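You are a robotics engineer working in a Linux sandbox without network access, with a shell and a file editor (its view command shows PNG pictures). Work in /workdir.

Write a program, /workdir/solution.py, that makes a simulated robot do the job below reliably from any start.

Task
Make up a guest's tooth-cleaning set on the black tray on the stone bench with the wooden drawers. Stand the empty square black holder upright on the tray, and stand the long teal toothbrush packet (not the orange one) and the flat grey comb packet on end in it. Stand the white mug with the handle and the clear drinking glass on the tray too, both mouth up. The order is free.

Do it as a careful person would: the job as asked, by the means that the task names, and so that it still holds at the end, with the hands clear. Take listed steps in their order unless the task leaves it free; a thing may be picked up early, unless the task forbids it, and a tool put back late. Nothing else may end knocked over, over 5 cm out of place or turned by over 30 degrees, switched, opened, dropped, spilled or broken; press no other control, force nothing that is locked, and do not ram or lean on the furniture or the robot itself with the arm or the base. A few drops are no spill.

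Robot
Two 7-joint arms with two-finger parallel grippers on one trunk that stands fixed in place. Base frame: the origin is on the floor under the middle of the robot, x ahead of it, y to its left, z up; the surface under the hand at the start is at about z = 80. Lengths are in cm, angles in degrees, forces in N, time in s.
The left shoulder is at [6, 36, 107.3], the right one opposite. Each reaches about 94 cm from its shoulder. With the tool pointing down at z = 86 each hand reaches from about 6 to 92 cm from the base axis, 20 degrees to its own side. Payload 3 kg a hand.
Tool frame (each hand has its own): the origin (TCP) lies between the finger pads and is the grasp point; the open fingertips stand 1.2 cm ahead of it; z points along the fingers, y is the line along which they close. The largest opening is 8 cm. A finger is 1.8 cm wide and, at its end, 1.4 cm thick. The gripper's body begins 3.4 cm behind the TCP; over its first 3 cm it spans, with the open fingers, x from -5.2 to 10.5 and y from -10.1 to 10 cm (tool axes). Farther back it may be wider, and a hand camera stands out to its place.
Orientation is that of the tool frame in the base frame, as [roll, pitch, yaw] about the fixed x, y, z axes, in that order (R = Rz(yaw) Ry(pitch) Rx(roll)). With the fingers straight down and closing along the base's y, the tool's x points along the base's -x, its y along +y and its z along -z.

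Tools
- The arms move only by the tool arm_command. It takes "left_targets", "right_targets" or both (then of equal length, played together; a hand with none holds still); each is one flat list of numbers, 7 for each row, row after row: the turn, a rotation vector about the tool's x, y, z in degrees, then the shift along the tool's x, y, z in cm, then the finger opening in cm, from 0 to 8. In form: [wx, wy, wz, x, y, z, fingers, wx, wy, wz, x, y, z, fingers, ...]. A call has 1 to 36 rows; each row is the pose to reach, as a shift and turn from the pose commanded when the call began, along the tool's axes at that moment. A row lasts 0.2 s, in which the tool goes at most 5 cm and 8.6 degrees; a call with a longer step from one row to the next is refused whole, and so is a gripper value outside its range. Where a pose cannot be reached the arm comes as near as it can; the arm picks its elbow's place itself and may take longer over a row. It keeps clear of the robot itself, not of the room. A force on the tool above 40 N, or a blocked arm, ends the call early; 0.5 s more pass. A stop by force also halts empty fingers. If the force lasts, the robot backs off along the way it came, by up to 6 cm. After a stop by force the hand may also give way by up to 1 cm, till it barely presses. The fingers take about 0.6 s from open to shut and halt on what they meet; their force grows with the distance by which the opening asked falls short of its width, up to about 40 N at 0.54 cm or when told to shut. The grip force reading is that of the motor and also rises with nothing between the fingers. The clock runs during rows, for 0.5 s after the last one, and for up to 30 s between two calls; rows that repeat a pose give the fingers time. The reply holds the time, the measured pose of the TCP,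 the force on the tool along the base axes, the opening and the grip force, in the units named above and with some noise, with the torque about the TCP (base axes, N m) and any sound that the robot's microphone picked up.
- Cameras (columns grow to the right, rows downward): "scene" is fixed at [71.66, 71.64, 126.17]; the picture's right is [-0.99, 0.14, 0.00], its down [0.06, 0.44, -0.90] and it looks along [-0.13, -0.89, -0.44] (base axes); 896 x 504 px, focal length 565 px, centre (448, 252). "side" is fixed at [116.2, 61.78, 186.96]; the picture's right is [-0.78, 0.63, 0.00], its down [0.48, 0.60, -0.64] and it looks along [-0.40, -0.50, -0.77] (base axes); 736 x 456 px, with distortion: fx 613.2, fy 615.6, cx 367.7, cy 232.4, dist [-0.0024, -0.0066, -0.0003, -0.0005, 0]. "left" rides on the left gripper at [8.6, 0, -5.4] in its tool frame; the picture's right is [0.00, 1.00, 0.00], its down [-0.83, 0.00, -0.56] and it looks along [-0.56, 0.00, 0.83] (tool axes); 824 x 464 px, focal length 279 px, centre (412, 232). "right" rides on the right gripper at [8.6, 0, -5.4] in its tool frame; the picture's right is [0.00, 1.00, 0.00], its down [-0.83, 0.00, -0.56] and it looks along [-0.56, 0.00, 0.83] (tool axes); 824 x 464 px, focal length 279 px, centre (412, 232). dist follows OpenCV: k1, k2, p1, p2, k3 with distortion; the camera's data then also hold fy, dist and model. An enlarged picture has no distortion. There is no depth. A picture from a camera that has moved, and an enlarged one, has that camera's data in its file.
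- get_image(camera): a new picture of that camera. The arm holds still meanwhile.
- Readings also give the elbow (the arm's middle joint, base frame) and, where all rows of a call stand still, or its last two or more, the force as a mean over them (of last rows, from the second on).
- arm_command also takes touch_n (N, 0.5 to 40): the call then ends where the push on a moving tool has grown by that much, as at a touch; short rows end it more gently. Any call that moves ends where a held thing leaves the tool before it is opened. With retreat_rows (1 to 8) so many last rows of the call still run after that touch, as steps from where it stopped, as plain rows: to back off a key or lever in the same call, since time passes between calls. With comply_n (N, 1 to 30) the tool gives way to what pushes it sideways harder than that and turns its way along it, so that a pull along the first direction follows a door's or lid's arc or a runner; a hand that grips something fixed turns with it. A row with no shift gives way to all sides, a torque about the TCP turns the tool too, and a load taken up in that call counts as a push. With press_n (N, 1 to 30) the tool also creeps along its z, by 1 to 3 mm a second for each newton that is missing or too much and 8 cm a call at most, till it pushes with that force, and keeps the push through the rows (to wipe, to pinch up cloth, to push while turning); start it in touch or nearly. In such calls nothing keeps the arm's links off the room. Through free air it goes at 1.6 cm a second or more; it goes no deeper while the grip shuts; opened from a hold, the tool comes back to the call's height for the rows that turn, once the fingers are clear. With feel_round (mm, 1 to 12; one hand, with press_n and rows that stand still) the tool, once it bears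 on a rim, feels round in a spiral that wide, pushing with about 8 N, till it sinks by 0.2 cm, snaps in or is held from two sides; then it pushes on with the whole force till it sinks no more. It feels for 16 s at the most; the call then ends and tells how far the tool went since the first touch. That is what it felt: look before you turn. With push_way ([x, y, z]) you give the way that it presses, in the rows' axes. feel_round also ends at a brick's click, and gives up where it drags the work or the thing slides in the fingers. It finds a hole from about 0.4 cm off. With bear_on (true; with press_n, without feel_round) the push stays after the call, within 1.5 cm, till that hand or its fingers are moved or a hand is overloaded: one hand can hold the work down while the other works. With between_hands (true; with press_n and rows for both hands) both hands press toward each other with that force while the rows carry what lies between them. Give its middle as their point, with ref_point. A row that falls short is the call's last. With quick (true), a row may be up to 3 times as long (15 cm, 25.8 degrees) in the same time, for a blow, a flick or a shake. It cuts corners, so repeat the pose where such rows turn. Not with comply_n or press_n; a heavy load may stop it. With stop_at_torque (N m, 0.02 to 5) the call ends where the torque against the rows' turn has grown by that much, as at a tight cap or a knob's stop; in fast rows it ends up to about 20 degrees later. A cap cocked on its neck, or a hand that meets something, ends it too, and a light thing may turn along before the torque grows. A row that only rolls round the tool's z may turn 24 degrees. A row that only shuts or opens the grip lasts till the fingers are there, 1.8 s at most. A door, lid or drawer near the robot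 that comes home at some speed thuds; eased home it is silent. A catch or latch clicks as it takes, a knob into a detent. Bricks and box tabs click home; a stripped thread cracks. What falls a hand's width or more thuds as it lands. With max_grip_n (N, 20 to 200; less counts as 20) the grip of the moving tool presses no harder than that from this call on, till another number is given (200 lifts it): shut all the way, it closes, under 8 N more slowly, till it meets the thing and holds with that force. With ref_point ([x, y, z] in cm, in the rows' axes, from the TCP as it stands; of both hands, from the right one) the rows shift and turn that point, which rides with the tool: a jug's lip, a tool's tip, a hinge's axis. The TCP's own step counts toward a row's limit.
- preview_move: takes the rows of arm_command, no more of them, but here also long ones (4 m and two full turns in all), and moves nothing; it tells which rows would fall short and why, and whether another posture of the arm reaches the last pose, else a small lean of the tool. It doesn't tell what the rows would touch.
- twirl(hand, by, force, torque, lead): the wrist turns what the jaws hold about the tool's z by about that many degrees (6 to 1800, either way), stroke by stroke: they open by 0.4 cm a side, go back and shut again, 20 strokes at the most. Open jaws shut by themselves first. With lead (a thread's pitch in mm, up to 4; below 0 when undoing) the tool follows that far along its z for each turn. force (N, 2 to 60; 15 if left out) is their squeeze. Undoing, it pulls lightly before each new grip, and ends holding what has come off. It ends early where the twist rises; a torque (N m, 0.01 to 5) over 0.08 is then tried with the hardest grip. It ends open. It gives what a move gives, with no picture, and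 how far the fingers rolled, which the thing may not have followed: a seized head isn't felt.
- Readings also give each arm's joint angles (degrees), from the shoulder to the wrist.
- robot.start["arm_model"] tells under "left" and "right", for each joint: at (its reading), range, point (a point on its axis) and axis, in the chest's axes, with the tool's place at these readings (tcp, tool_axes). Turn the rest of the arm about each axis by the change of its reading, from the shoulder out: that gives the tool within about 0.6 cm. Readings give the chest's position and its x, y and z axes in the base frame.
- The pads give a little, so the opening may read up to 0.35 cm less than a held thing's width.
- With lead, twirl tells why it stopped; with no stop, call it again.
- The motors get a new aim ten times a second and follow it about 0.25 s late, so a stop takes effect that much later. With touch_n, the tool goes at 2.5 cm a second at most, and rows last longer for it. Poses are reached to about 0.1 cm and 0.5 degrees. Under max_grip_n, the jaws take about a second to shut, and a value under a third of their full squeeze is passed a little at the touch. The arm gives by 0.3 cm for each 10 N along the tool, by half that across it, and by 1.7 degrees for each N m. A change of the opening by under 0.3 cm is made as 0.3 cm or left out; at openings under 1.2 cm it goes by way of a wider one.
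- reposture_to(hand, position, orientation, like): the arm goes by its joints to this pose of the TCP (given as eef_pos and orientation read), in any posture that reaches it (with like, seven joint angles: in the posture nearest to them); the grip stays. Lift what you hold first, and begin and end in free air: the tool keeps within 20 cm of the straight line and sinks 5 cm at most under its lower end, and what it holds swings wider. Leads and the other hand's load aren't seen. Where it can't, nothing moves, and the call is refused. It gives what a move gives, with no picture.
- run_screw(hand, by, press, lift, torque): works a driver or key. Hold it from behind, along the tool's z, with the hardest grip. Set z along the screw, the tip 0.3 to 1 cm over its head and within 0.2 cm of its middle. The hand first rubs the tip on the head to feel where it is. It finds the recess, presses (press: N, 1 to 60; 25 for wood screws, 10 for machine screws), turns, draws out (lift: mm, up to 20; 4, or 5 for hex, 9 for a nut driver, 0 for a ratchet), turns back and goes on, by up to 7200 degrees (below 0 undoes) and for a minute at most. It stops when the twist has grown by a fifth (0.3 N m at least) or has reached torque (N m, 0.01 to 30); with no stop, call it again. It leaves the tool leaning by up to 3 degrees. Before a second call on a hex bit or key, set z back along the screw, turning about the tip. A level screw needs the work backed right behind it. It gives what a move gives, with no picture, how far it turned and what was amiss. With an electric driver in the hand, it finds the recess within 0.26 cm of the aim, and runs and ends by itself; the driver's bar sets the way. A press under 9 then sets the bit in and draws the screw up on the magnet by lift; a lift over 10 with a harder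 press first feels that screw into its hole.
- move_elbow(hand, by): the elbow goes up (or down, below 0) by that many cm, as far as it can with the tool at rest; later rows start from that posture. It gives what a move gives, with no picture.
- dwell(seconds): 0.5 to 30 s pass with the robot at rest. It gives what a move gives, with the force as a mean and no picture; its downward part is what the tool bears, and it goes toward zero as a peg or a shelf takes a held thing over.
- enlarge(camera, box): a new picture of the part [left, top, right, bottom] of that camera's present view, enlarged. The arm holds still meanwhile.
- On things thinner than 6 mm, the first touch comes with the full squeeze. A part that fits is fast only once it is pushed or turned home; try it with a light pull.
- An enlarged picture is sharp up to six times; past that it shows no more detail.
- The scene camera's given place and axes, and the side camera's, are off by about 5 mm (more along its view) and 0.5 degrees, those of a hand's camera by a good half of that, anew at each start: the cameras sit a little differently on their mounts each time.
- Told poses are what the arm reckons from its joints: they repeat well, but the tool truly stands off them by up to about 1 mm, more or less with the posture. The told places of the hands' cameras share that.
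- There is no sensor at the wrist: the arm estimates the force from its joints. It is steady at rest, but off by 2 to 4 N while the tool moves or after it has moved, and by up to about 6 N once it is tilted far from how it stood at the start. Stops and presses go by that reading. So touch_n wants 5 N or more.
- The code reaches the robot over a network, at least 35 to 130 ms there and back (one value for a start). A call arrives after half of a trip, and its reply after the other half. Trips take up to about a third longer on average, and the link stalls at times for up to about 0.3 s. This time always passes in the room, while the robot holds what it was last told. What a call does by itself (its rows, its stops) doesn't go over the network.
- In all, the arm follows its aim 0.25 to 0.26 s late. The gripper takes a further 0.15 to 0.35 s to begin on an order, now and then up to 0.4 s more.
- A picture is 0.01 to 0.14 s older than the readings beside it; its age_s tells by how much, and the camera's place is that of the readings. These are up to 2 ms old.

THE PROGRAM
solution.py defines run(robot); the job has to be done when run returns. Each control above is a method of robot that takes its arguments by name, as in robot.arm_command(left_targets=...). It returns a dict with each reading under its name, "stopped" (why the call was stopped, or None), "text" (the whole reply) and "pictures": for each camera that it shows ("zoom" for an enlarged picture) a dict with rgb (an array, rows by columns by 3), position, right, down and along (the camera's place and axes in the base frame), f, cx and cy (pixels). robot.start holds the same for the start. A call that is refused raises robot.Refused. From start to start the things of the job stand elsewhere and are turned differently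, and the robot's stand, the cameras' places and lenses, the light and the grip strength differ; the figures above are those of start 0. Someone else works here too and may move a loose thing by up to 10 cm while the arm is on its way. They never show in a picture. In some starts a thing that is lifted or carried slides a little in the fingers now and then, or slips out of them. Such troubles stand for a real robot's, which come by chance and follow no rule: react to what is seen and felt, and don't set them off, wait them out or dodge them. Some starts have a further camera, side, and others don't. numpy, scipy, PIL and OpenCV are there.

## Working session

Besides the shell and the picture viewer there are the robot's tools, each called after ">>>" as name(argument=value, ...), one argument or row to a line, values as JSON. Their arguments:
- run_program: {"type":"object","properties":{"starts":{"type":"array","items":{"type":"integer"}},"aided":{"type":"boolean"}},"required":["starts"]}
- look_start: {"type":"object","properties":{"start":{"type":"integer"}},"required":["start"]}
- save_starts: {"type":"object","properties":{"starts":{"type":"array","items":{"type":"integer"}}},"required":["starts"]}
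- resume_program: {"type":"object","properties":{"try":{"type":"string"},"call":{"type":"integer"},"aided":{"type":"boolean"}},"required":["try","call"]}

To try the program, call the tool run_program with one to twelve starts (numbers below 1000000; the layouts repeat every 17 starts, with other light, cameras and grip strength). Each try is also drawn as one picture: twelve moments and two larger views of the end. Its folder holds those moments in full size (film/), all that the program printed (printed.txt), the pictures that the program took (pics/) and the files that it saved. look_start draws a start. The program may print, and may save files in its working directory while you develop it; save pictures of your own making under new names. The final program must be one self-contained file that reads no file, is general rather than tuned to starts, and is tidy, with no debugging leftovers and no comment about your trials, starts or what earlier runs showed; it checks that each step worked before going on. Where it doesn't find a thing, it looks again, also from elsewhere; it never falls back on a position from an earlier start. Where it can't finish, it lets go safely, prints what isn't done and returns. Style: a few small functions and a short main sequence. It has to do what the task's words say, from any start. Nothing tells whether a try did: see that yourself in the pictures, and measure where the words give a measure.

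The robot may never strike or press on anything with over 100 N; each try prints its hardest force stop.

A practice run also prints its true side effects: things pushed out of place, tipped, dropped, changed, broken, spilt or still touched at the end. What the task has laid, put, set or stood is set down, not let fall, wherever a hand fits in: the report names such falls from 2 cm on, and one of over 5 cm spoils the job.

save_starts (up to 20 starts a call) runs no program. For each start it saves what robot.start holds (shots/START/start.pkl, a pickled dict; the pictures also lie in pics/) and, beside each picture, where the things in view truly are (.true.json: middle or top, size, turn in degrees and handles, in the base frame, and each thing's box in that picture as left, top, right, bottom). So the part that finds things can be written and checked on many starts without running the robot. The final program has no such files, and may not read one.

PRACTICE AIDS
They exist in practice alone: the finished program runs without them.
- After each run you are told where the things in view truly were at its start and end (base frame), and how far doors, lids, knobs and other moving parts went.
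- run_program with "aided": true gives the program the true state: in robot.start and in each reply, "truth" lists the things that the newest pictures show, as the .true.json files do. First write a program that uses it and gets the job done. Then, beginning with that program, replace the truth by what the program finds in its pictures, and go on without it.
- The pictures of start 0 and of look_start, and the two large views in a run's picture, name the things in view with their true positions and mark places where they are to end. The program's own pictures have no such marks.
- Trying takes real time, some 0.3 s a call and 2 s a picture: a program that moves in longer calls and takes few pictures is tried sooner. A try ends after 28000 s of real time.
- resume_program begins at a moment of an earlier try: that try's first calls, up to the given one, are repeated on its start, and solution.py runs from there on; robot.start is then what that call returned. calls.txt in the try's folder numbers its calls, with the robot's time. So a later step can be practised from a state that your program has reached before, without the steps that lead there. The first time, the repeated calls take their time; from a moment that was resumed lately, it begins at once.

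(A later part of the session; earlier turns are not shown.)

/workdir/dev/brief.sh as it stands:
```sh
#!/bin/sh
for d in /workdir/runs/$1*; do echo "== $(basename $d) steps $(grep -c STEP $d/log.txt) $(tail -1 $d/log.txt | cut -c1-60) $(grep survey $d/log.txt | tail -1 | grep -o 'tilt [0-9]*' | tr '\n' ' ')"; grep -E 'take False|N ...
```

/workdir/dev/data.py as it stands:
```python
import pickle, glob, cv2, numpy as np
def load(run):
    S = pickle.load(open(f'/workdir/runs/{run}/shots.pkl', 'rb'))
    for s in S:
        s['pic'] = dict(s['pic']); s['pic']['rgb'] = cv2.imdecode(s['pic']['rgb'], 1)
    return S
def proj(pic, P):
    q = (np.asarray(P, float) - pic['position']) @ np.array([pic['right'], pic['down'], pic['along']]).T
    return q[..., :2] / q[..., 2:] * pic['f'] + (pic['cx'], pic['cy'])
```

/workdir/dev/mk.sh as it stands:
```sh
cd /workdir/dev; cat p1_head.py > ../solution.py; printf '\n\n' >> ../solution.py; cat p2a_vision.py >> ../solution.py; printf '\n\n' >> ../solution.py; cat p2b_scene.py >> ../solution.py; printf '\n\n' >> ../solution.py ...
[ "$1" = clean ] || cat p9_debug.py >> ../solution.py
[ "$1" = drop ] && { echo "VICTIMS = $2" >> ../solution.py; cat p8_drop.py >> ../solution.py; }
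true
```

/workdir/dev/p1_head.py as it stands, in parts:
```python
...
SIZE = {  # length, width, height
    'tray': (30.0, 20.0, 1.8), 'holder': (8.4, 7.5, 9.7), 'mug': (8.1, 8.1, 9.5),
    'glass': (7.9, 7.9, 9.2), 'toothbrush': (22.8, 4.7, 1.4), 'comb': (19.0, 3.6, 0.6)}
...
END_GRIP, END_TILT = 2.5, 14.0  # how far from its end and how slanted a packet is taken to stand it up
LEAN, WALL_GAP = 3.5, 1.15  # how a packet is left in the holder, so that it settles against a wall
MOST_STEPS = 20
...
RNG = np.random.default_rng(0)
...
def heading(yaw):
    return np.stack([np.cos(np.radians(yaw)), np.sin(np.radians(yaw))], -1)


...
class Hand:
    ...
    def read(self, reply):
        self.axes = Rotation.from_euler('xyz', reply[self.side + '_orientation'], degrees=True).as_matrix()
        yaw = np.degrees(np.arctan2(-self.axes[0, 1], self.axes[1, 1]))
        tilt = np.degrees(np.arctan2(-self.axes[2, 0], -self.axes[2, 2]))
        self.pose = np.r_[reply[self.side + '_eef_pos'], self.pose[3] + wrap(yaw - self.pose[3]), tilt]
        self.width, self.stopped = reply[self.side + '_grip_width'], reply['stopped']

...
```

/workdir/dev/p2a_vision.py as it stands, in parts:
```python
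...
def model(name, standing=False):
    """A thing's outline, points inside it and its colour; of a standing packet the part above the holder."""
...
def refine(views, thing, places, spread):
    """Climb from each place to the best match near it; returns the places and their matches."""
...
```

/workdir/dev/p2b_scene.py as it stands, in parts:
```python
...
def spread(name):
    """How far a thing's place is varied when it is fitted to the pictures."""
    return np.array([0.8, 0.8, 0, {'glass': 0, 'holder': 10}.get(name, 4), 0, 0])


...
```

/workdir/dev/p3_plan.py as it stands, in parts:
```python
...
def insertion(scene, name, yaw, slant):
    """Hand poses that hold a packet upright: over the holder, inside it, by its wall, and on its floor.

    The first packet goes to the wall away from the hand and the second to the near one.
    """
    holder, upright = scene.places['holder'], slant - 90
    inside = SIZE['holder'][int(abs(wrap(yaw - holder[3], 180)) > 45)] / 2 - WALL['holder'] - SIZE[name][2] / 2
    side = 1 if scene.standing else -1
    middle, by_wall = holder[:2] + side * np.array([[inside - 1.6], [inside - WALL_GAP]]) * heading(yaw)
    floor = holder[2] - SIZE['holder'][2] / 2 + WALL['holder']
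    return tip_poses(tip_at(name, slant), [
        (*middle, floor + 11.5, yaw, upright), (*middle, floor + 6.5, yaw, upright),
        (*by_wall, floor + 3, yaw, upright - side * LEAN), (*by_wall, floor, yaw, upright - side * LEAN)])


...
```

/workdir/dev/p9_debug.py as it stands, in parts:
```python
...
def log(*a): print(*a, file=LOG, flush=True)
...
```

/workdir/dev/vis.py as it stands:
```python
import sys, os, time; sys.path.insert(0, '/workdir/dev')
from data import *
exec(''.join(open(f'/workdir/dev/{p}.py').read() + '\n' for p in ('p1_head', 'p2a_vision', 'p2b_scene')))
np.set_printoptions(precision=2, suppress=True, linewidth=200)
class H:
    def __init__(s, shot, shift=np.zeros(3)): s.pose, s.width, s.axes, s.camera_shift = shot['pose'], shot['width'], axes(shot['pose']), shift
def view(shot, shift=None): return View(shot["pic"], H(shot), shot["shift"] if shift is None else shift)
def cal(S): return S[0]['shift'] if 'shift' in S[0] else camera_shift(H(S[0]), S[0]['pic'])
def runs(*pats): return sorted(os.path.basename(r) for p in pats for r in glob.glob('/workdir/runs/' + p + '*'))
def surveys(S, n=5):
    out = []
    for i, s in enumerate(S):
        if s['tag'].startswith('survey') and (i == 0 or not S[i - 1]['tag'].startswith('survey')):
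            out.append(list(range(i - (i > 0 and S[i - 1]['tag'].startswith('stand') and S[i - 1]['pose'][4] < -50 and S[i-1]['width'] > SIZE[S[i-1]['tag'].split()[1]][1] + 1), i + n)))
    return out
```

>>> run_program(
  starts=[60,63,122,123,124,125,126,127,128,129],
  aided=true,
)

```text
start 60: the program ran to its end; ended at 375 s after 163 calls; force stops 0; side effects: none; picture: runs/018_start60/film.png
truly, at the start (base frame, cm): amenity holder middle [74.2, 10.0, 84.8], turned -1.0 degrees; amenity tray top [66.4, -30.1, 80.3], turned 153.0 degrees; toothbrush packet middle [68.0, 29.0, 80.7], turned -90.0 degrees; spare amenity holder top [74.2, 10.0, 80.4], turned -1.0 degrees; comb packet middle [65.0, 21.0, 80.3], turned -90.0 degrees; tooth mug middle [73.4, -4.7, 84.7], turned -9.0 degrees; tumbler middle [63.4, 6.2, 84.6], turned 7.0 degrees; amenity tray middle [66.4, -30.1, 80.9], turned 153.0 degrees; blue-banded cup's bag middle [89.0, -13.1, 84.8]; blue-banded cup middle [89.0, -13.0, 84.2], turned 30.0 degrees; comb drawer middle [73.6, -34.2, 66.5], slid to 0.0 (shut 0.0, open 38.0)
truly, at the end (base frame, cm): amenity holder middle [67.0, -21.4, 85.2], turned -151.0 degrees; amenity tray top [66.4, -30.1, 80.3], turned 153.0 degrees; toothbrush packet middle [68.3, -24.0, 90.6], turned 29.0 degrees; spare amenity holder top [67.0, -21.4, 80.8], turned -151.0 degrees; comb packet middle [66.8, -21.2, 89.8], turned 29.0 degrees; tooth mug middle [60.8, -36.6, 85.1], turned -19.0 degrees; tumbler middle [69.5, -31.2, 85.0], turned 4.0 degrees; amenity tray middle [66.4, -30.1, 80.9], turned 153.0 degrees
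truly, parts that move: comb drawer slides from 0 (shut) to 380 (open) mm: 0 at the start, 0 to 0 on the way, 0 at the end; cup drawer slides from 0 (shut) to 380 (open) mm: 0 at the start, 0 to 0 on the way, 0 at the end; spare soap pump slides from 0 (shut) to 13 (open) mm: -0 at the start, -0 to -0 on the way, -0 at the end; dental kit drawer slides from 0 (shut) to 380 (open) mm: 0 at the start, 0 to 0 on the way, 0 at the end; tissue drawer slides from 0 (shut) to 380 (open) mm: 0 at the start, 0 to 0 on the way, 0 at the end
The set is made up.

start 63: the program ran to its end; ended at 345 s after 146 calls; force stops 0; side effects: none; picture: runs/018_start63/film.png
truly, at the start (base frame, cm): amenity holder middle [76.0, 13.0, 84.8], turned 180.0 degrees; amenity tray top [66.3, -33.4, 80.3], turned -103.0 degrees; toothbrush packet middle [64.5, 26.7, 80.7], turned -91.0 degrees; spare amenity holder top [76.0, 13.0, 80.4], turned 180.0 degrees; comb packet middle [65.0, 21.0, 80.3], turned -90.0 degrees; tooth mug middle [74.2, 1.0, 84.7], turned 180.0 degrees; tumbler middle [70.9, -11.8, 84.6], turned -1.0 degrees; amenity tray middle [66.3, -33.4, 80.9], turned -103.0 degrees; shower cap packet middle [88.0, 35.5, 80.5]; toothbrush packet middle [94.0, 22.0, 80.7], turned -88.0 degrees; green-banded cup's bag middle [90.0, -1.0, 84.8]; green-banded cup middle [90.0, -1.0, 84.2], turned 100.0 degrees; spare soap pump middle [103.5, 14.1, 98.4], slid to -0.0 (shut 0.0, open 1.3); pump collar middle [104.0, 14.0, 88.5], turned -85.0 degrees; cup drawer middle [73.6, 8.0, 66.5], slid to 0.0 (shut 0.0, open 38.0); comb drawer middle [73.6, -34.2, 66.5], slid to 0.0 (shut 0.0, open 38.0)
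truly, at the end (base frame, cm): amenity holder middle [59.1, -28.7, 85.2], turned -179.0 degrees; amenity tray top [66.3, -33.4, 80.3], turned -103.0 degrees; toothbrush packet middle [59.3, -31.6, 92.2], turned 1.0 degrees; spare amenity holder top [59.1, -28.7, 80.8], turned -179.0 degrees; comb packet middle [59.3, -26.0, 89.2], turned 1.0 degrees; tooth mug middle [63.5, -37.4, 85.1], turned -179.0 degrees; tumbler middle [75.4, -31.8, 85.0], turned 0.0 degrees; amenity tray middle [66.3, -33.4, 80.9], turned -103.0 degrees
truly, parts that move: spare soap pump slides from 0 (shut) to 13 (open) mm: -0 at the start, -0 to -0 on the way, -0 at the end; cup drawer slides from 0 (shut) to 380 (open) mm: 0 at the start, 0 to 0 on the way, 0 at the end; comb drawer slides from 0 (shut) to 380 (open) mm: 0 at the start, 0 to 0 on the way, 0 at the end; dental kit drawer slides from 0 (shut) to 380 (open) mm: 0 at the start, 0 to 0 on the way, 0 at the end; tissue drawer slides from 0 (shut) to 380 (open) mm: 0 at the start, 0 to 0 on the way, 0 at the end
Not done: comb

start 122: the program ran to its end; ended at 400 s after 169 calls; force stops 0; side effects: none; picture: runs/018_start122/film.png
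truly, at the start (base frame, cm): amenity holder middle [76.0, 13.0, 84.8], turned 180.0 degrees; amenity tray top [72.2, -33.5, 80.3], turned 109.0 degrees; toothbrush packet middle [68.0, 29.0, 80.7], turned -90.0 degrees; spare amenity holder top [76.0, 13.0, 80.4], turned 180.0 degrees; comb packet middle [65.0, 21.0, 80.3], turned -90.0 degrees; tooth mug middle [72.4, -4.1, 84.7], turned -50.0 degrees; tumbler middle [57.9, -0.5, 84.6], turned -2.0 degrees; amenity tray middle [72.2, -33.5, 80.9], turned 109.0 degrees; blue-banded cup's bag middle [89.0, -13.1, 84.8]; blue-banded cup middle [89.0, -13.0, 84.2], turned 30.0 degrees; comb drawer middle [73.6, -34.2, 66.5], slid to 0.0 (shut 0.0, open 38.0); shower cap packet middle [88.0, 35.5, 80.5]
truly, at the end (base frame, cm): amenity holder middle [63.9, -32.7, 85.2], turned -150.0 degrees; amenity tray top [72.2, -33.5, 80.3], turned 109.0 degrees; toothbrush packet middle [62.8, -30.7, 90.7], turned 30.0 degrees; spare amenity holder top [63.9, -32.7, 80.8], turned -150.0 degrees; comb packet middle [62.7, -30.5, 89.1], turned 30.0 degrees; tooth mug middle [80.3, -28.2, 85.1], turned -50.0 degrees; tumbler middle [73.5, -37.1, 85.0], turned -3.0 degrees; amenity tray middle [72.2, -33.5, 80.9], turned 109.0 degrees
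truly, parts that move: comb drawer slides from 0 (shut) to 380 (open) mm: 0 at the start, 0 to 0 on the way, 0 at the end; cup drawer slides from 0 (shut) to 380 (open) mm: 0 at the start, 0 to 0 on the way, 0 at the end; spare soap pump slides from 0 (shut) to 13 (open) mm: -0 at the start, -0 to -0 on the way, -0 at the end; dental kit drawer slides from 0 (shut) to 380 (open) mm: 0 at the start, 0 to 0 on the way, 0 at the end; tissue drawer slides from 0 (shut) to 380 (open) mm: 0 at the start, 0 to 0 on the way, 0 at the end
Not done: comb

start 123: the program ran to its end; ended at 389 s after 167 calls; force stops 0; side effects: none; picture: runs/018_start123/film.png
truly, at the start (base frame, cm): amenity holder middle [76.0, 13.0, 84.8], turned 180.0 degrees; amenity tray top [67.6, -31.9, 80.3], turned -81.0 degrees; toothbrush packet middle [68.0, 29.0, 80.7], turned -90.0 degrees; spare amenity holder top [76.0, 13.0, 80.4], turned 180.0 degrees; comb packet middle [65.0, 21.0, 80.3], turned -90.0 degrees; tooth mug middle [60.5, -5.5, 84.7], turned -118.0 degrees; tumbler middle [57.7, 8.5, 84.6], turned -38.0 degrees; amenity tray middle [67.6, -31.9, 80.9], turned -81.0 degrees; blue-banded cup's bag middle [89.0, -13.1, 84.8]; blue-banded cup middle [89.0, -13.0, 84.2], turned 30.0 degrees; green-banded cup middle [90.0, -1.0, 84.2], turned 100.0 degrees; green-banded cup's bag middle [90.0, -1.0, 84.8]; comb drawer middle [73.6, -34.2, 66.5], slid to 0.0 (shut 0.0, open 38.0)
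truly, at the end (base frame, cm): amenity holder middle [59.4, -29.4, 85.2], turned -160.0 degrees; amenity tray top [67.6, -31.9, 80.3], turned -81.0 degrees; toothbrush packet middle [58.4, -27.3, 90.7], turned 20.0 degrees; spare amenity holder top [59.4, -29.4, 80.8], turned -160.0 degrees; comb packet middle [58.5, -27.1, 89.1], turned 20.0 degrees; tooth mug middle [75.3, -28.2, 85.1], turned -91.0 degrees; tumbler middle [68.2, -35.5, 85.0], turned -39.0 degrees; amenity tray middle [67.6, -31.9, 80.9], turned -81.0 degrees
truly, parts that move: comb drawer slides from 0 (shut) to 380 (open) mm: 0 at the start, 0 to 0 on the way, 0 at the end; cup drawer slides from 0 (shut) to 380 (open) mm: 0 at the start, 0 to 0 on the way, 0 at the end; spare soap pump slides from 0 (shut) to 13 (open) mm: -0 at the start, -0 to -0 on the way, -0 at the end; dental kit drawer slides from 0 (shut) to 380 (open) mm: 0 at the start, 0 to 0 on the way, 0 at the end; tissue drawer slides from 0 (shut) to 380 (open) mm: 0 at the start, 0 to 0 on the way, 0 at the end
Not done: comb

start 124: the program ran to its end; ended at 474 s after 209 calls; force stops 0; side effects: none; picture: runs/018_start124/film.png
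truly, at the start (base frame, cm): amenity holder middle [76.0, 3.0, 84.8], turned -180.0 degrees; amenity tray top [69.4, -55.9, 80.3], turned -73.0 degrees; toothbrush packet middle [68.0, 19.0, 80.7], turned -90.0 degrees; spare amenity holder top [76.0, 3.0, 80.4], turned -180.0 degrees; comb packet middle [65.0, 11.0, 80.3], turned -90.0 degrees; tooth mug middle [58.9, -19.0, 84.7], turned 168.0 degrees; tumbler middle [57.1, 2.1, 84.6], turned 111.0 degrees; shower cap packet middle [88.0, 25.5, 80.5]; amenity tray middle [69.4, -55.9, 80.9], turned -73.0 degrees; toothbrush packet middle [94.0, 12.0, 80.7], turned -88.0 degrees; spare soap pump middle [103.5, 4.1, 98.4], slid to -0.0 (shut 0.0, open 1.3); green-banded cup's bag middle [90.0, -10.9, 84.8]; pump collar middle [104.0, 4.0, 88.5], turned -85.0 degrees; green-banded cup middle [90.0, -11.0, 84.2], turned 100.0 degrees; cup drawer middle [73.6, -2.0, 66.5], slid to 0.0 (shut 0.0, open 38.0); hand wash bottle middle [104.0, 4.0, 87.5], turned -85.0 degrees
truly, at the end (base frame, cm): amenity holder middle [61.0, -55.1, 85.2], turned -149.0 degrees; amenity tray top [69.4, -55.9, 80.3], turned -73.0 degrees; toothbrush packet middle [59.9, -53.1, 90.7], turned 31.0 degrees; spare amenity holder top [61.0, -55.1, 80.8], turned -149.0 degrees; comb packet middle [60.0, -52.8, 89.1], turned 31.0 degrees; tooth mug middle [74.5, -48.5, 85.1], turned 172.0 degrees; tumbler middle [70.1, -59.8, 85.0], turned 105.0 degrees; amenity tray middle [69.4, -55.9, 80.9], turned -73.0 degrees
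truly, parts that move: spare soap pump slides from 0 (shut) to 13 (open) mm: -0 at the start, -0 to -0 on the way, -0 at the end; cup drawer slides from 0 (shut) to 380 (open) mm: 0 at the start, 0 to 0 on the way, 0 at the end; comb drawer slides from 0 (shut) to 380 (open) mm: 0 at the start, 0 to 0 on the way, 0 at the end; dental kit drawer slides from 0 (shut) to 380 (open) mm: 0 at the start, 0 to 0 on the way, 0 at the end; tissue drawer slides from 0 (shut) to 380 (open) mm: 0 at the start, 0 to 0 on the way, 0 at the end
Not done: comb

start 125: the program ran to its end; ended at 313 s after 138 calls; force stops 0; side effects: none; picture: runs/018_start125/film.png
truly, at the start (base frame, cm): amenity holder middle [76.0, 8.0, 84.8], turned 180.0 degrees; amenity tray top [71.2, -47.7, 80.3], turned -41.0 degrees; toothbrush packet middle [68.0, 24.0, 80.7], turned -90.0 degrees; spare amenity holder top [76.0, 8.0, 80.4], turned 180.0 degrees; comb packet middle [65.0, 16.0, 80.3], turned -90.0 degrees; tooth mug middle [74.2, -4.0, 84.7], turned 180.0 degrees; tumbler middle [61.2, 7.5, 84.6], turned 123.0 degrees; shower cap packet middle [88.0, 30.5, 80.5]; toothbrush packet middle [94.0, 17.0, 80.7], turned -88.0 degrees; amenity tray middle [71.2, -47.7, 80.9], turned -41.0 degrees; cup drawer middle [73.6, 3.0, 66.5], slid to 0.0 (shut 0.0, open 38.0)
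truly, at the end (base frame, cm): amenity holder middle [74.2, -39.5, 85.2], turned -150.0 degrees; amenity tray top [71.2, -47.7, 80.3], turned -41.0 degrees; toothbrush packet middle [75.2, -42.2, 92.2], turned 30.0 degrees; spare amenity holder top [74.2, -39.5, 80.8], turned -150.0 degrees; comb packet middle [72.4, -37.5, 89.1], turned 30.0 degrees; tooth mug middle [62.7, -49.9, 85.1], turned 83.0 degrees; tumbler middle [73.8, -50.5, 85.0], turned 122.0 degrees; amenity tray middle [71.2, -47.7, 80.9], turned -41.0 degrees
truly, parts that move: cup drawer slides from 0 (shut) to 380 (open) mm: 0 at the start, 0 to 0 on the way, 0 at the end; spare soap pump slides from 0 (shut) to 13 (open) mm: -0 at the start, -0 to -0 on the way, -0 at the end; dental kit drawer slides from 0 (shut) to 380 (open) mm: 0 at the start, 0 to 0 on the way, 0 at the end; tissue drawer slides from 0 (shut) to 380 (open) mm: 0 at the start, 0 to 0 on the way, 0 at the end; comb drawer slides from 0 (shut) to 380 (open) mm: 0 at the start, 0 to 0 on the way, 0 at the end
The set is made up.

start 126: the program ran to its end; ended at 402 s after 182 calls; force stops 0; side effects: none; picture: runs/018_start126/film.png
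truly, at the start (base frame, cm): amenity holder middle [76.0, 13.0, 84.8], turned 180.0 degrees; amenity tray top [65.2, -23.1, 80.3], turned 158.0 degrees; toothbrush packet middle [68.0, 29.0, 80.7], turned -90.0 degrees; spare amenity holder top [76.0, 13.0, 80.4], turned 180.0 degrees; comb packet middle [65.0, 21.0, 80.3], turned -90.0 degrees; tooth mug middle [74.2, 1.0, 84.7], turned 180.0 degrees; tumbler middle [58.2, 5.2, 84.6], turned 73.0 degrees; amenity tray middle [65.2, -23.1, 80.9], turned 158.0 degrees; blue-banded cup's bag middle [89.0, -13.1, 84.8]; blue-banded cup middle [89.0, -13.0, 84.2], turned 30.0 degrees; shower cap packet middle [88.0, 35.5, 80.5]; comb drawer middle [73.6, -34.2, 66.5], slid to 0.0 (shut 0.0, open 38.0); green-banded cup middle [90.0, -1.0, 84.2], turned 100.0 degrees; green-banded cup's bag middle [90.0, -1.0, 84.8]; toothbrush packet middle [94.0, 22.0, 80.7], turned -88.0 degrees
truly, at the end (base frame, cm): amenity holder middle [64.8, -15.2, 85.2], turned 130.0 degrees; amenity tray top [65.2, -23.1, 80.3], turned 158.0 degrees; toothbrush packet middle [66.7, -17.6, 90.2], turned 40.0 degrees; spare amenity holder top [64.8, -15.2, 80.8], turned 130.0 degrees; comb packet middle [64.7, -15.3, 89.6], turned 40.0 degrees; tooth mug middle [58.0, -27.9, 85.1], turned 94.0 degrees; tumbler middle [68.2, -25.0, 85.0], turned 77.0 degrees; amenity tray middle [65.2, -23.1, 80.9], turned 158.0 degrees
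truly, parts that move: comb drawer slides from 0 (shut) to 380 (open) mm: 0 at the start, 0 to 0 on the way, 0 at the end; cup drawer slides from 0 (shut) to 380 (open) mm: 0 at the start, 0 to 0 on the way, 0 at the end; spare soap pump slides from 0 (shut) to 13 (open) mm: -0 at the start, -0 to -0 on the way, -0 at the end; dental kit drawer slides from 0 (shut) to 380 (open) mm: 0 at the start, 0 to 0 on the way, 0 at the end; tissue drawer slides from 0 (shut) to 380 (open) mm: 0 at the start, 0 to 0 on the way, 0 at the end
The set is made up.

start 127: the program ran to its end; ended at 345 s after 156 calls; force stops 0; side effects: none; picture: runs/018_start127/film.png
truly, at the start (base frame, cm): amenity holder middle [76.0, 8.0, 84.8], turned 180.0 degrees; amenity tray top [65.2, -30.9, 80.3], turned -22.0 degrees; toothbrush packet middle [68.0, 24.0, 80.7], turned -90.0 degrees; spare amenity holder top [76.0, 8.0, 80.4], turned 180.0 degrees; comb packet middle [65.0, 16.0, 80.3], turned -90.0 degrees; tooth mug middle [74.2, -4.0, 84.7], turned 180.0 degrees; tumbler middle [62.2, 3.7, 84.6], turned 13.0 degrees; amenity tray middle [65.2, -30.9, 80.9], turned -22.0 degrees; blue-banded cup's bag middle [89.0, -18.1, 84.8]; blue-banded cup middle [89.0, -18.0, 84.2], turned 30.0 degrees
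truly, at the end (base frame, cm): amenity holder middle [65.5, -22.1, 85.2], turned 160.0 degrees; amenity tray top [65.2, -30.9, 80.3], turned -22.0 degrees; toothbrush packet middle [68.3, -23.6, 90.2], turned 70.0 degrees; spare amenity holder top [65.5, -22.1, 80.8], turned 160.0 degrees; comb packet middle [65.6, -22.3, 89.5], turned 70.0 degrees; tooth mug middle [58.2, -36.1, 85.1], turned 102.0 degrees; tumbler middle [68.6, -31.7, 85.0], turned 15.0 degrees; amenity tray middle [65.2, -30.9, 80.9], turned -22.0 degrees
truly, parts that move: comb drawer slides from 0 (shut) to 380 (open) mm: 0 at the start, 0 to 0 on the way, 0 at the end; cup drawer slides from 0 (shut) to 380 (open) mm: 0 at the start, 0 to 0 on the way, 0 at the end; spare soap pump slides from 0 (shut) to 13 (open) mm: -0 at the start, -0 to -0 on the way, -0 at the end; dental kit drawer slides from 0 (shut) to 380 (open) mm: 0 at the start, 0 to 0 on the way, 0 at the end; tissue drawer slides from 0 (shut) to 380 (open) mm: 0 at the start, 0 to 0 on the way, 0 at the end
The set is made up.

start 128: the program ran to its end; ended at 381 s after 163 calls; force stops 0; side effects: none; picture: runs/018_start128/film.png
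truly, at the start (base frame, cm): amenity holder middle [74.2, 10.0, 84.8], turned -1.0 degrees; amenity tray top [66.4, -30.1, 80.3], turned 153.0 degrees; toothbrush packet middle [68.0, 29.0, 80.7], turned -90.0 degrees; spare amenity holder top [74.2, 10.0, 80.4], turned -1.0 degrees; comb packet middle [65.0, 21.0, 80.3], turned -90.0 degrees; tooth mug middle [73.4, -4.7, 84.7], turned -9.0 degrees; tumbler middle [63.4, 6.2, 84.6], turned 7.0 degrees; amenity tray middle [66.4, -30.1, 80.9], turned 153.0 degrees; blue-banded cup's bag middle [89.0, -13.1, 84.8]; blue-banded cup middle [89.0, -13.0, 84.2], turned 30.0 degrees; shower cap packet middle [88.0, 35.5, 80.5]; comb drawer middle [73.6, -34.2, 66.5], slid to 0.0 (shut 0.0, open 38.0)
truly, at the end (base frame, cm): amenity holder middle [67.1, -21.7, 85.2], turned -150.0 degrees; amenity tray top [66.4, -30.1, 80.3], turned 153.0 degrees; toothbrush packet middle [68.2, -24.4, 90.6], turned 30.0 degrees; spare amenity holder top [67.1, -21.7, 80.8], turned -150.0 degrees; comb packet middle [67.3, -21.3, 89.8], turned 30.0 degrees; tooth mug middle [60.9, -36.3, 85.1], turned -22.0 degrees; tumbler middle [69.3, -31.4, 85.0], turned 5.0 degrees; amenity tray middle [66.4, -30.1, 80.9], turned 153.0 degrees
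truly, parts that move: comb drawer slides from 0 (shut) to 380 (open) mm: 0 at the start, 0 to 0 on the way, 0 at the end; cup drawer slides from 0 (shut) to 380 (open) mm: 0 at the start, 0 to 0 on the way, 0 at the end; spare soap pump slides from 0 (shut) to 13 (open) mm: -0 at the start, -0 to -0 on the way, -0 at the end; dental kit drawer slides from 0 (shut) to 380 (open) mm: 0 at the start, 0 to 0 on the way, 0 at the end; tissue drawer slides from 0 (shut) to 380 (open) mm: 0 at the start, 0 to 0 on the way, 0 at the end
The set is made up.

start 129: the program ran to its end; ended at 342 s after 144 calls; force stops 0; side effects: none; picture: runs/018_start129/film.png
truly, at the start (base frame, cm): amenity holder middle [70.8, -1.2, 84.8], turned 179.0 degrees; amenity tray top [69.6, -43.9, 80.3], turned 113.0 degrees; toothbrush packet middle [68.0, 24.0, 80.7], turned -90.0 degrees; comb packet middle [60.0, 12.1, 80.3], turned -47.0 degrees; tooth mug middle [76.0, -20.9, 84.7], turned 23.0 degrees; tumbler middle [58.3, -17.8, 84.6], turned 148.0 degrees; amenity tray middle [69.6, -43.9, 80.9], turned 113.0 degrees; shower cap packet middle [88.0, 30.5, 80.5]; toothbrush packet middle [94.0, 17.0, 80.7], turned -88.0 degrees; green-banded cup's bag middle [90.0, -5.9, 84.8]; green-banded cup middle [90.0, -6.0, 84.2], turned 100.0 degrees; cup drawer middle [73.6, 3.0, 66.5], slid to 0.0 (shut 0.0, open 38.0); spare soap pump middle [103.5, 9.1, 98.4], slid to -0.0 (shut 0.0, open 1.3); pump collar middle [104.0, 9.0, 88.5], turned -85.0 degrees
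truly, at the end (base frame, cm): amenity holder middle [60.9, -44.1, 85.2], turned -170.0 degrees; amenity tray top [69.6, -43.9, 80.3], turned 113.0 degrees; toothbrush packet middle [61.2, -47.0, 92.2], turned 10.0 degrees; spare amenity holder top [60.9, -44.1, 80.8], turned -170.0 degrees; comb packet middle [60.5, -41.5, 89.2], turned 10.0 degrees; tooth mug middle [77.2, -38.5, 85.1], turned -39.0 degrees; tumbler middle [71.0, -47.5, 85.0], turned 147.0 degrees; amenity tray middle [69.6, -43.9, 80.9], turned 113.0 degrees
truly, parts that move: cup drawer slides from 0 (shut) to 380 (open) mm: 0 at the start, 0 to 0 on the way, 0 at the end; spare soap pump slides from 0 (shut) to 13 (open) mm: -0 at the start, -0 to -0 on the way, -0 at the end; comb drawer slides from 0 (shut) to 380 (open) mm: 0 at the start, 0 to 0 on the way, 0 at the end; dental kit drawer slides from 0 (shut) to 380 (open) mm: 0 at the start, 0 to 0 on the way, 0 at the end; tissue drawer slides from 0 (shut) to 380 (open) mm: 0 at the start, 0 to 0 on the way, 0 at the end
Not done: comb
```

```bash
cd /workdir/dev; sed -i 's/^LEAN, WALL_GAP = 3.5, 1.15/LEAN, WALL_GAP = 2.0, 0.55/' p1_head.py; cat /tmp/h1.txt; cat > t2.py <<'E'
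exec(open('/workdir/dev/vis.py').read())
import re
R=[]
for run in runs('015','016','017','018'):
    S=load(run); L=open(f'/workdir/runs/{run}/log.txt').read()
    for i,s in enumerate(S):
        if s['tag'].startswith('insert') and not S[i+1]['tag'].startswith('insert'):
            n=s['tag'].split()[1]; tr=s['places']['holder']; u=heading(s['pose'][3])
            g=max((g for g in surveys(S) if g[-1]<i),key=lambda g:g[-1]); V=[view(S[j]) for j in g]; v=view(s)
            st=np.array([tr+np.r_[RNG.normal(size=2)*.3,0,0,0,0]]*4)
            P,sc=refine(V,model('holder'),st,spread('holder')*.5); p=P[sc.argmax()]
            Q,sq=refine([v],model('holder'),np.array([p]*4),spread('holder')*.3); q=Q[sq.argmax()]
            W,sw=refine(V+[v,v],model('holder'),np.array([p]*4),spread('holder')*.3); w=W[sw.argmax()]
            after=S[min(i+6,len(S)-1)]['raw'][n]['tilt']
            R.append([(p-tr)[:2]@u,(q-tr)[:2]@u,(w-tr)[:2]@u,sq.max(),after-90,n=='comb',run[:3]=='018'])
    del S
R=np.array(R,float); np.save('/tmp/R.npy',R)
for c in (0,1):
    r=R[R[:,5]==c]; print('comb' if c else 'tooth',len(r),'mean',r[:,:4].mean(0),'sd',r[:,:4].std(0),'max',abs(r[:,:3]).max(0))
    o=r[r[:,6]==0]; print(np.unique(o[:,4],return_counts=True))
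E
OMP_NUM_THREADS=1 python3 t2.py
```

```text
bad 0 of 34 2.1s each
tooth 44 mean [-0.12 -0.05 -0.05  0.1 ] sd [0.2  0.63 0.19 0.03] max [0.46 1.46 0.51]
(array([-6., -5., -4., -3., -2., -1.,  2.]), array([ 1,  1,  8,  9, 12,  2,  1]))
comb 44 mean [-0.07  0.17 -0.04  0.18] sd [0.15 0.38 0.13 0.04] max [0.39 1.06 0.36]
(array([-90.,   0.,   2.,   3.,   4.,   5.,   6.,   7.,  30.]), array([ 1, 11,  3,  5,  3,  5,  3,  2,  1]))
```

```bash
cd /workdir/dev; python3 - <<'E'
def sub(f, a, b):
    s = open(f).read(); assert s.count(a) == 1, (f, a, s.count(a)); open(f, 'w').write(s.replace(a, b))
sub('p1_head.py', "LEAN, WALL_GAP = 2.0, 0.55  # how a packet is left in the holder, so that it settles against a wall\n",
    "WALL_GAP = {'toothbrush': 0.55, 'comb': 0.38}  # from a packet's foot to the holder's wall that it leans on\n")
sub('p3_plan.py', """    side = 1 if scene.standing else -1
    middle, by_wall = holder[:2] + side * np.array([[inside - 1.6], [inside - WALL_GAP]]) * heading(yaw)
""", """    side = 1 if scene.standing else -1
    middle, by_wall = holder[:2] + side * np.array([[inside - 1.6], [inside - WALL_GAP[name]]]) * heading(yaw)
    leaning = upright - side * np.degrees(0.6 * WALL_GAP[name] / SIZE['holder'][2])
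""")
sub('p3_plan.py', "(*by_wall, floor + 3, yaw, upright - side * LEAN), (*by_wall, floor, yaw, upright - side * LEAN)])", "(*by_wall, floor + 3, yaw, leaning), (*by_wall, floor, yaw, leaning)])")
E
grep -n LEAN p[123]*.py; sh mk.sh; sh brief.sh 018 170 4
```

```text
== 018_start122 steps 6 NO PLAN ['comb'] tilt 120 
survey 5 53.0 -56.0 tr 0.47 0.2/0 | ho 0.26 0.1/0 | mu 0.29 0.2/0 | gl 0.41 0.2/0 | to 0.23 0.3/1 | co 0.32 2.8/0 BAD 16.2s
survey 13 53.0 -56.0 tr 0.35 0.3/0 | ho 0.30 0.3/0 | mu 0.37 0.2/1 | gl 0.43 0.3/0 | to 0.25 0.3/0 | co 0.33 2.9/1 BAD 20.8s
survey 21 53.0 -56.0 tr 0.32 0.3/0 | ho 0.30 0.4/1 | mu 0.35 0.3/1 | gl 0.37 0.3/0 | to 0.25 0.2/1 | co 0.30 2.9/2 BAD 18.8s
survey 56 53.0 -56.0 tr 0.29 0.2/0 | ho 0.20 0.2/3 | mu 0.37 0.3/0 | gl 0.35 0.2/0 | to* 0.23 0.1/0 tilt 120 | co MISSING 16.4s
== 018_start123 steps 6 NO PLAN ['comb'] tilt 120 
survey 5 53.0 -56.0 tr 0.35 0.3/0 | ho 0.29 0.3/1 | mu 0.36 0.3/1 | gl 0.36 0.1/0 | to 0.27 0.2/0 | co 0.29 2.8/1 BAD 16.8s
survey 13 53.0 -56.0 tr 0.27 0.4/0 | ho 0.30 0.1/1 | mu 0.41 0.2/1 | gl 0.42 0.2/0 | to 0.28 0.1/1 | co 0.30 2.8/1 BAD 8.7s
survey 21 53.0 -56.0 tr 0.27 0.4/1 | ho 0.30 0.2/0 | mu 0.40 0.1/1 | gl 0.42 0.2/0 | to 0.26 0.1/0 | co 0.32 2.7/1 BAD 21.0s
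survey 56 53.0 -56.0 tr 0.24 0.4/0 | ho 0.22 0.3/1 | mu 0.42 0.1/2 | gl 0.36 0.2/0 | to* 0.34 0.2/0 tilt 120 | co MISSING 20.8s
== 018_start124 steps 8 NO PLAN ['comb'] tilt 120 
survey 13 53.0 -66.0 tr 0.32 1.5/1 BAD | ho 0.34 0.3/0 | mu 0.38 0.2/1 | gl 0.40 0.1/0 | to 0.22 0.2/1 | co 0.29 0.2/0 17.1s
   move failed right [74.64 -9.68 92.53  3.32 12.3 ] [ 62.6 -58.2  92.5  30.   12.2] stopped in row 6 (right hand): the held thing left the tool; the commanded pose is no
   move failed right [ 69.84 -22.55  92.63  13.2    0.1 ] [ 62.7 -58.2  92.6  30.1   0. ] stopped in row 10 (right hand): the held thing left the tool; the commanded pose
   slant 64 18.0 93 -75.8
== 018_start125 steps 5 DONE [] tilt 87 tilt 119 
== 018_start126 steps 7 DONE [] tilt 55 tilt 66 
survey 21 53.0 -56.0 tr 0.33 0.5/0 | ho 0.28 0.4/0 | mu 0.31 0.4/0 | gl 0.33 0.3/0 | to 0.26 0.4/1 | co 0.21 1.5/0 BAD 20.9s
   again 22 holder [0.18 0.25] MOVED
   take False 3.04 131.8
survey 28 53.0 -56.0 tr 0.33 0.5/0 | ho 0.27 0.3/89 BAD | mu 0.32 0.3/0 | gl 0.33 0.3/0 | to 0.27 0.5/0 | co 0.23 0.7/0 18.9s
== 018_start127 steps 6 DONE [] tilt 56 tilt 65 
survey 5 53.0 -61.0 tr 0.37 0.0/1 | ho 0.28 0.1/0 | mu 0.31 0.2/1 | gl 0.39 0.1/0 | to 0.19 0.1/1 | co 0.25 2.7/1 BAD 21.5s
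   again 6 mug [0.03 0.11] MOVED
   take False 3.0 33.3
survey 12 53.0 -61.0 tr 0.37 0.0/1 | ho 0.29 0.1/0 | mu 0.32 0.1/0 | gl 0.39 0.1/0 | to 0.22 0.2/1 | co 0.24 2.8/1 BAD 9.1s
== 018_start128 steps 6 DONE [] tilt 59 tilt 71 
   slant 49 16.0 90 -76.2
== 018_start129 steps 5 NO PLAN ['comb'] tilt 85 
survey 49 53.0 -61.0 tr 0.25 0.1/0 | ho 0.18 0.2/1 | mu 0.34 0.1/1 | gl 0.32 0.2/0 | to* 0.37 0.8/0 tilt 85 | co MISSING 12.8s
survey 53 53.0 -61.0 tr 0.26 0.2/0 | ho 0.18 0.3/1 | mu 0.33 0.1/1 | gl 0.31 0.2/0 | to* 0.29 0.9/0 tilt 85 | co MISSING 30.2s
NO PLAN ['comb']
== 018_start60 steps 6 DONE [] tilt 59 tilt 70 
survey 5 53.0 -56.0 tr 0.42 0.3/0 | ho 0.27 0.2/1 | mu 0.31 0.2/2 | gl 0.38 0.1/0 | to 0.24 0.0/0 | co 0.26 2.7/0 BAD 19.8s
survey 13 53.0 -56.0 tr 0.35 0.3/0 | ho 0.29 0.3/0 | mu 0.32 0.0/1 | gl 0.38 0.2/0 | to 0.23 0.2/1 | co 0.25 2.7/0 BAD 14.3s
survey 21 53.0 -56.0 tr 0.32 0.2/0 | ho 0.30 0.1/1 | mu 0.33 0.0/1 | gl 0.36 0.1/0 | to 0.25 0.1/1 | co 0.25 2.7/0 BAD 10.5s
   slant 39 16.0 92 -76.1
== 018_start63 steps 5 NO PLAN ['comb'] tilt 85 
   lower 1.06
   lower 0.8
survey 49 53.0 -57.0 tr 0.22 0.1/0 | ho 0.15 0.3/1 | mu 0.19 0.2/115 BAD | gl 0.31 0.1/0 | to* 0.28 0.7/0 tilt 85 | co MISSING 23.6s
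survey 53 53.0 -57.0 tr 0.23 0.2/0 | ho 0.14 0.1/1 | mu 0.17 0.2/116 BAD | gl 0.32 0.1/0 | to* 0.26 0.2/0 tilt 85 | co MISSING 25.6s
```

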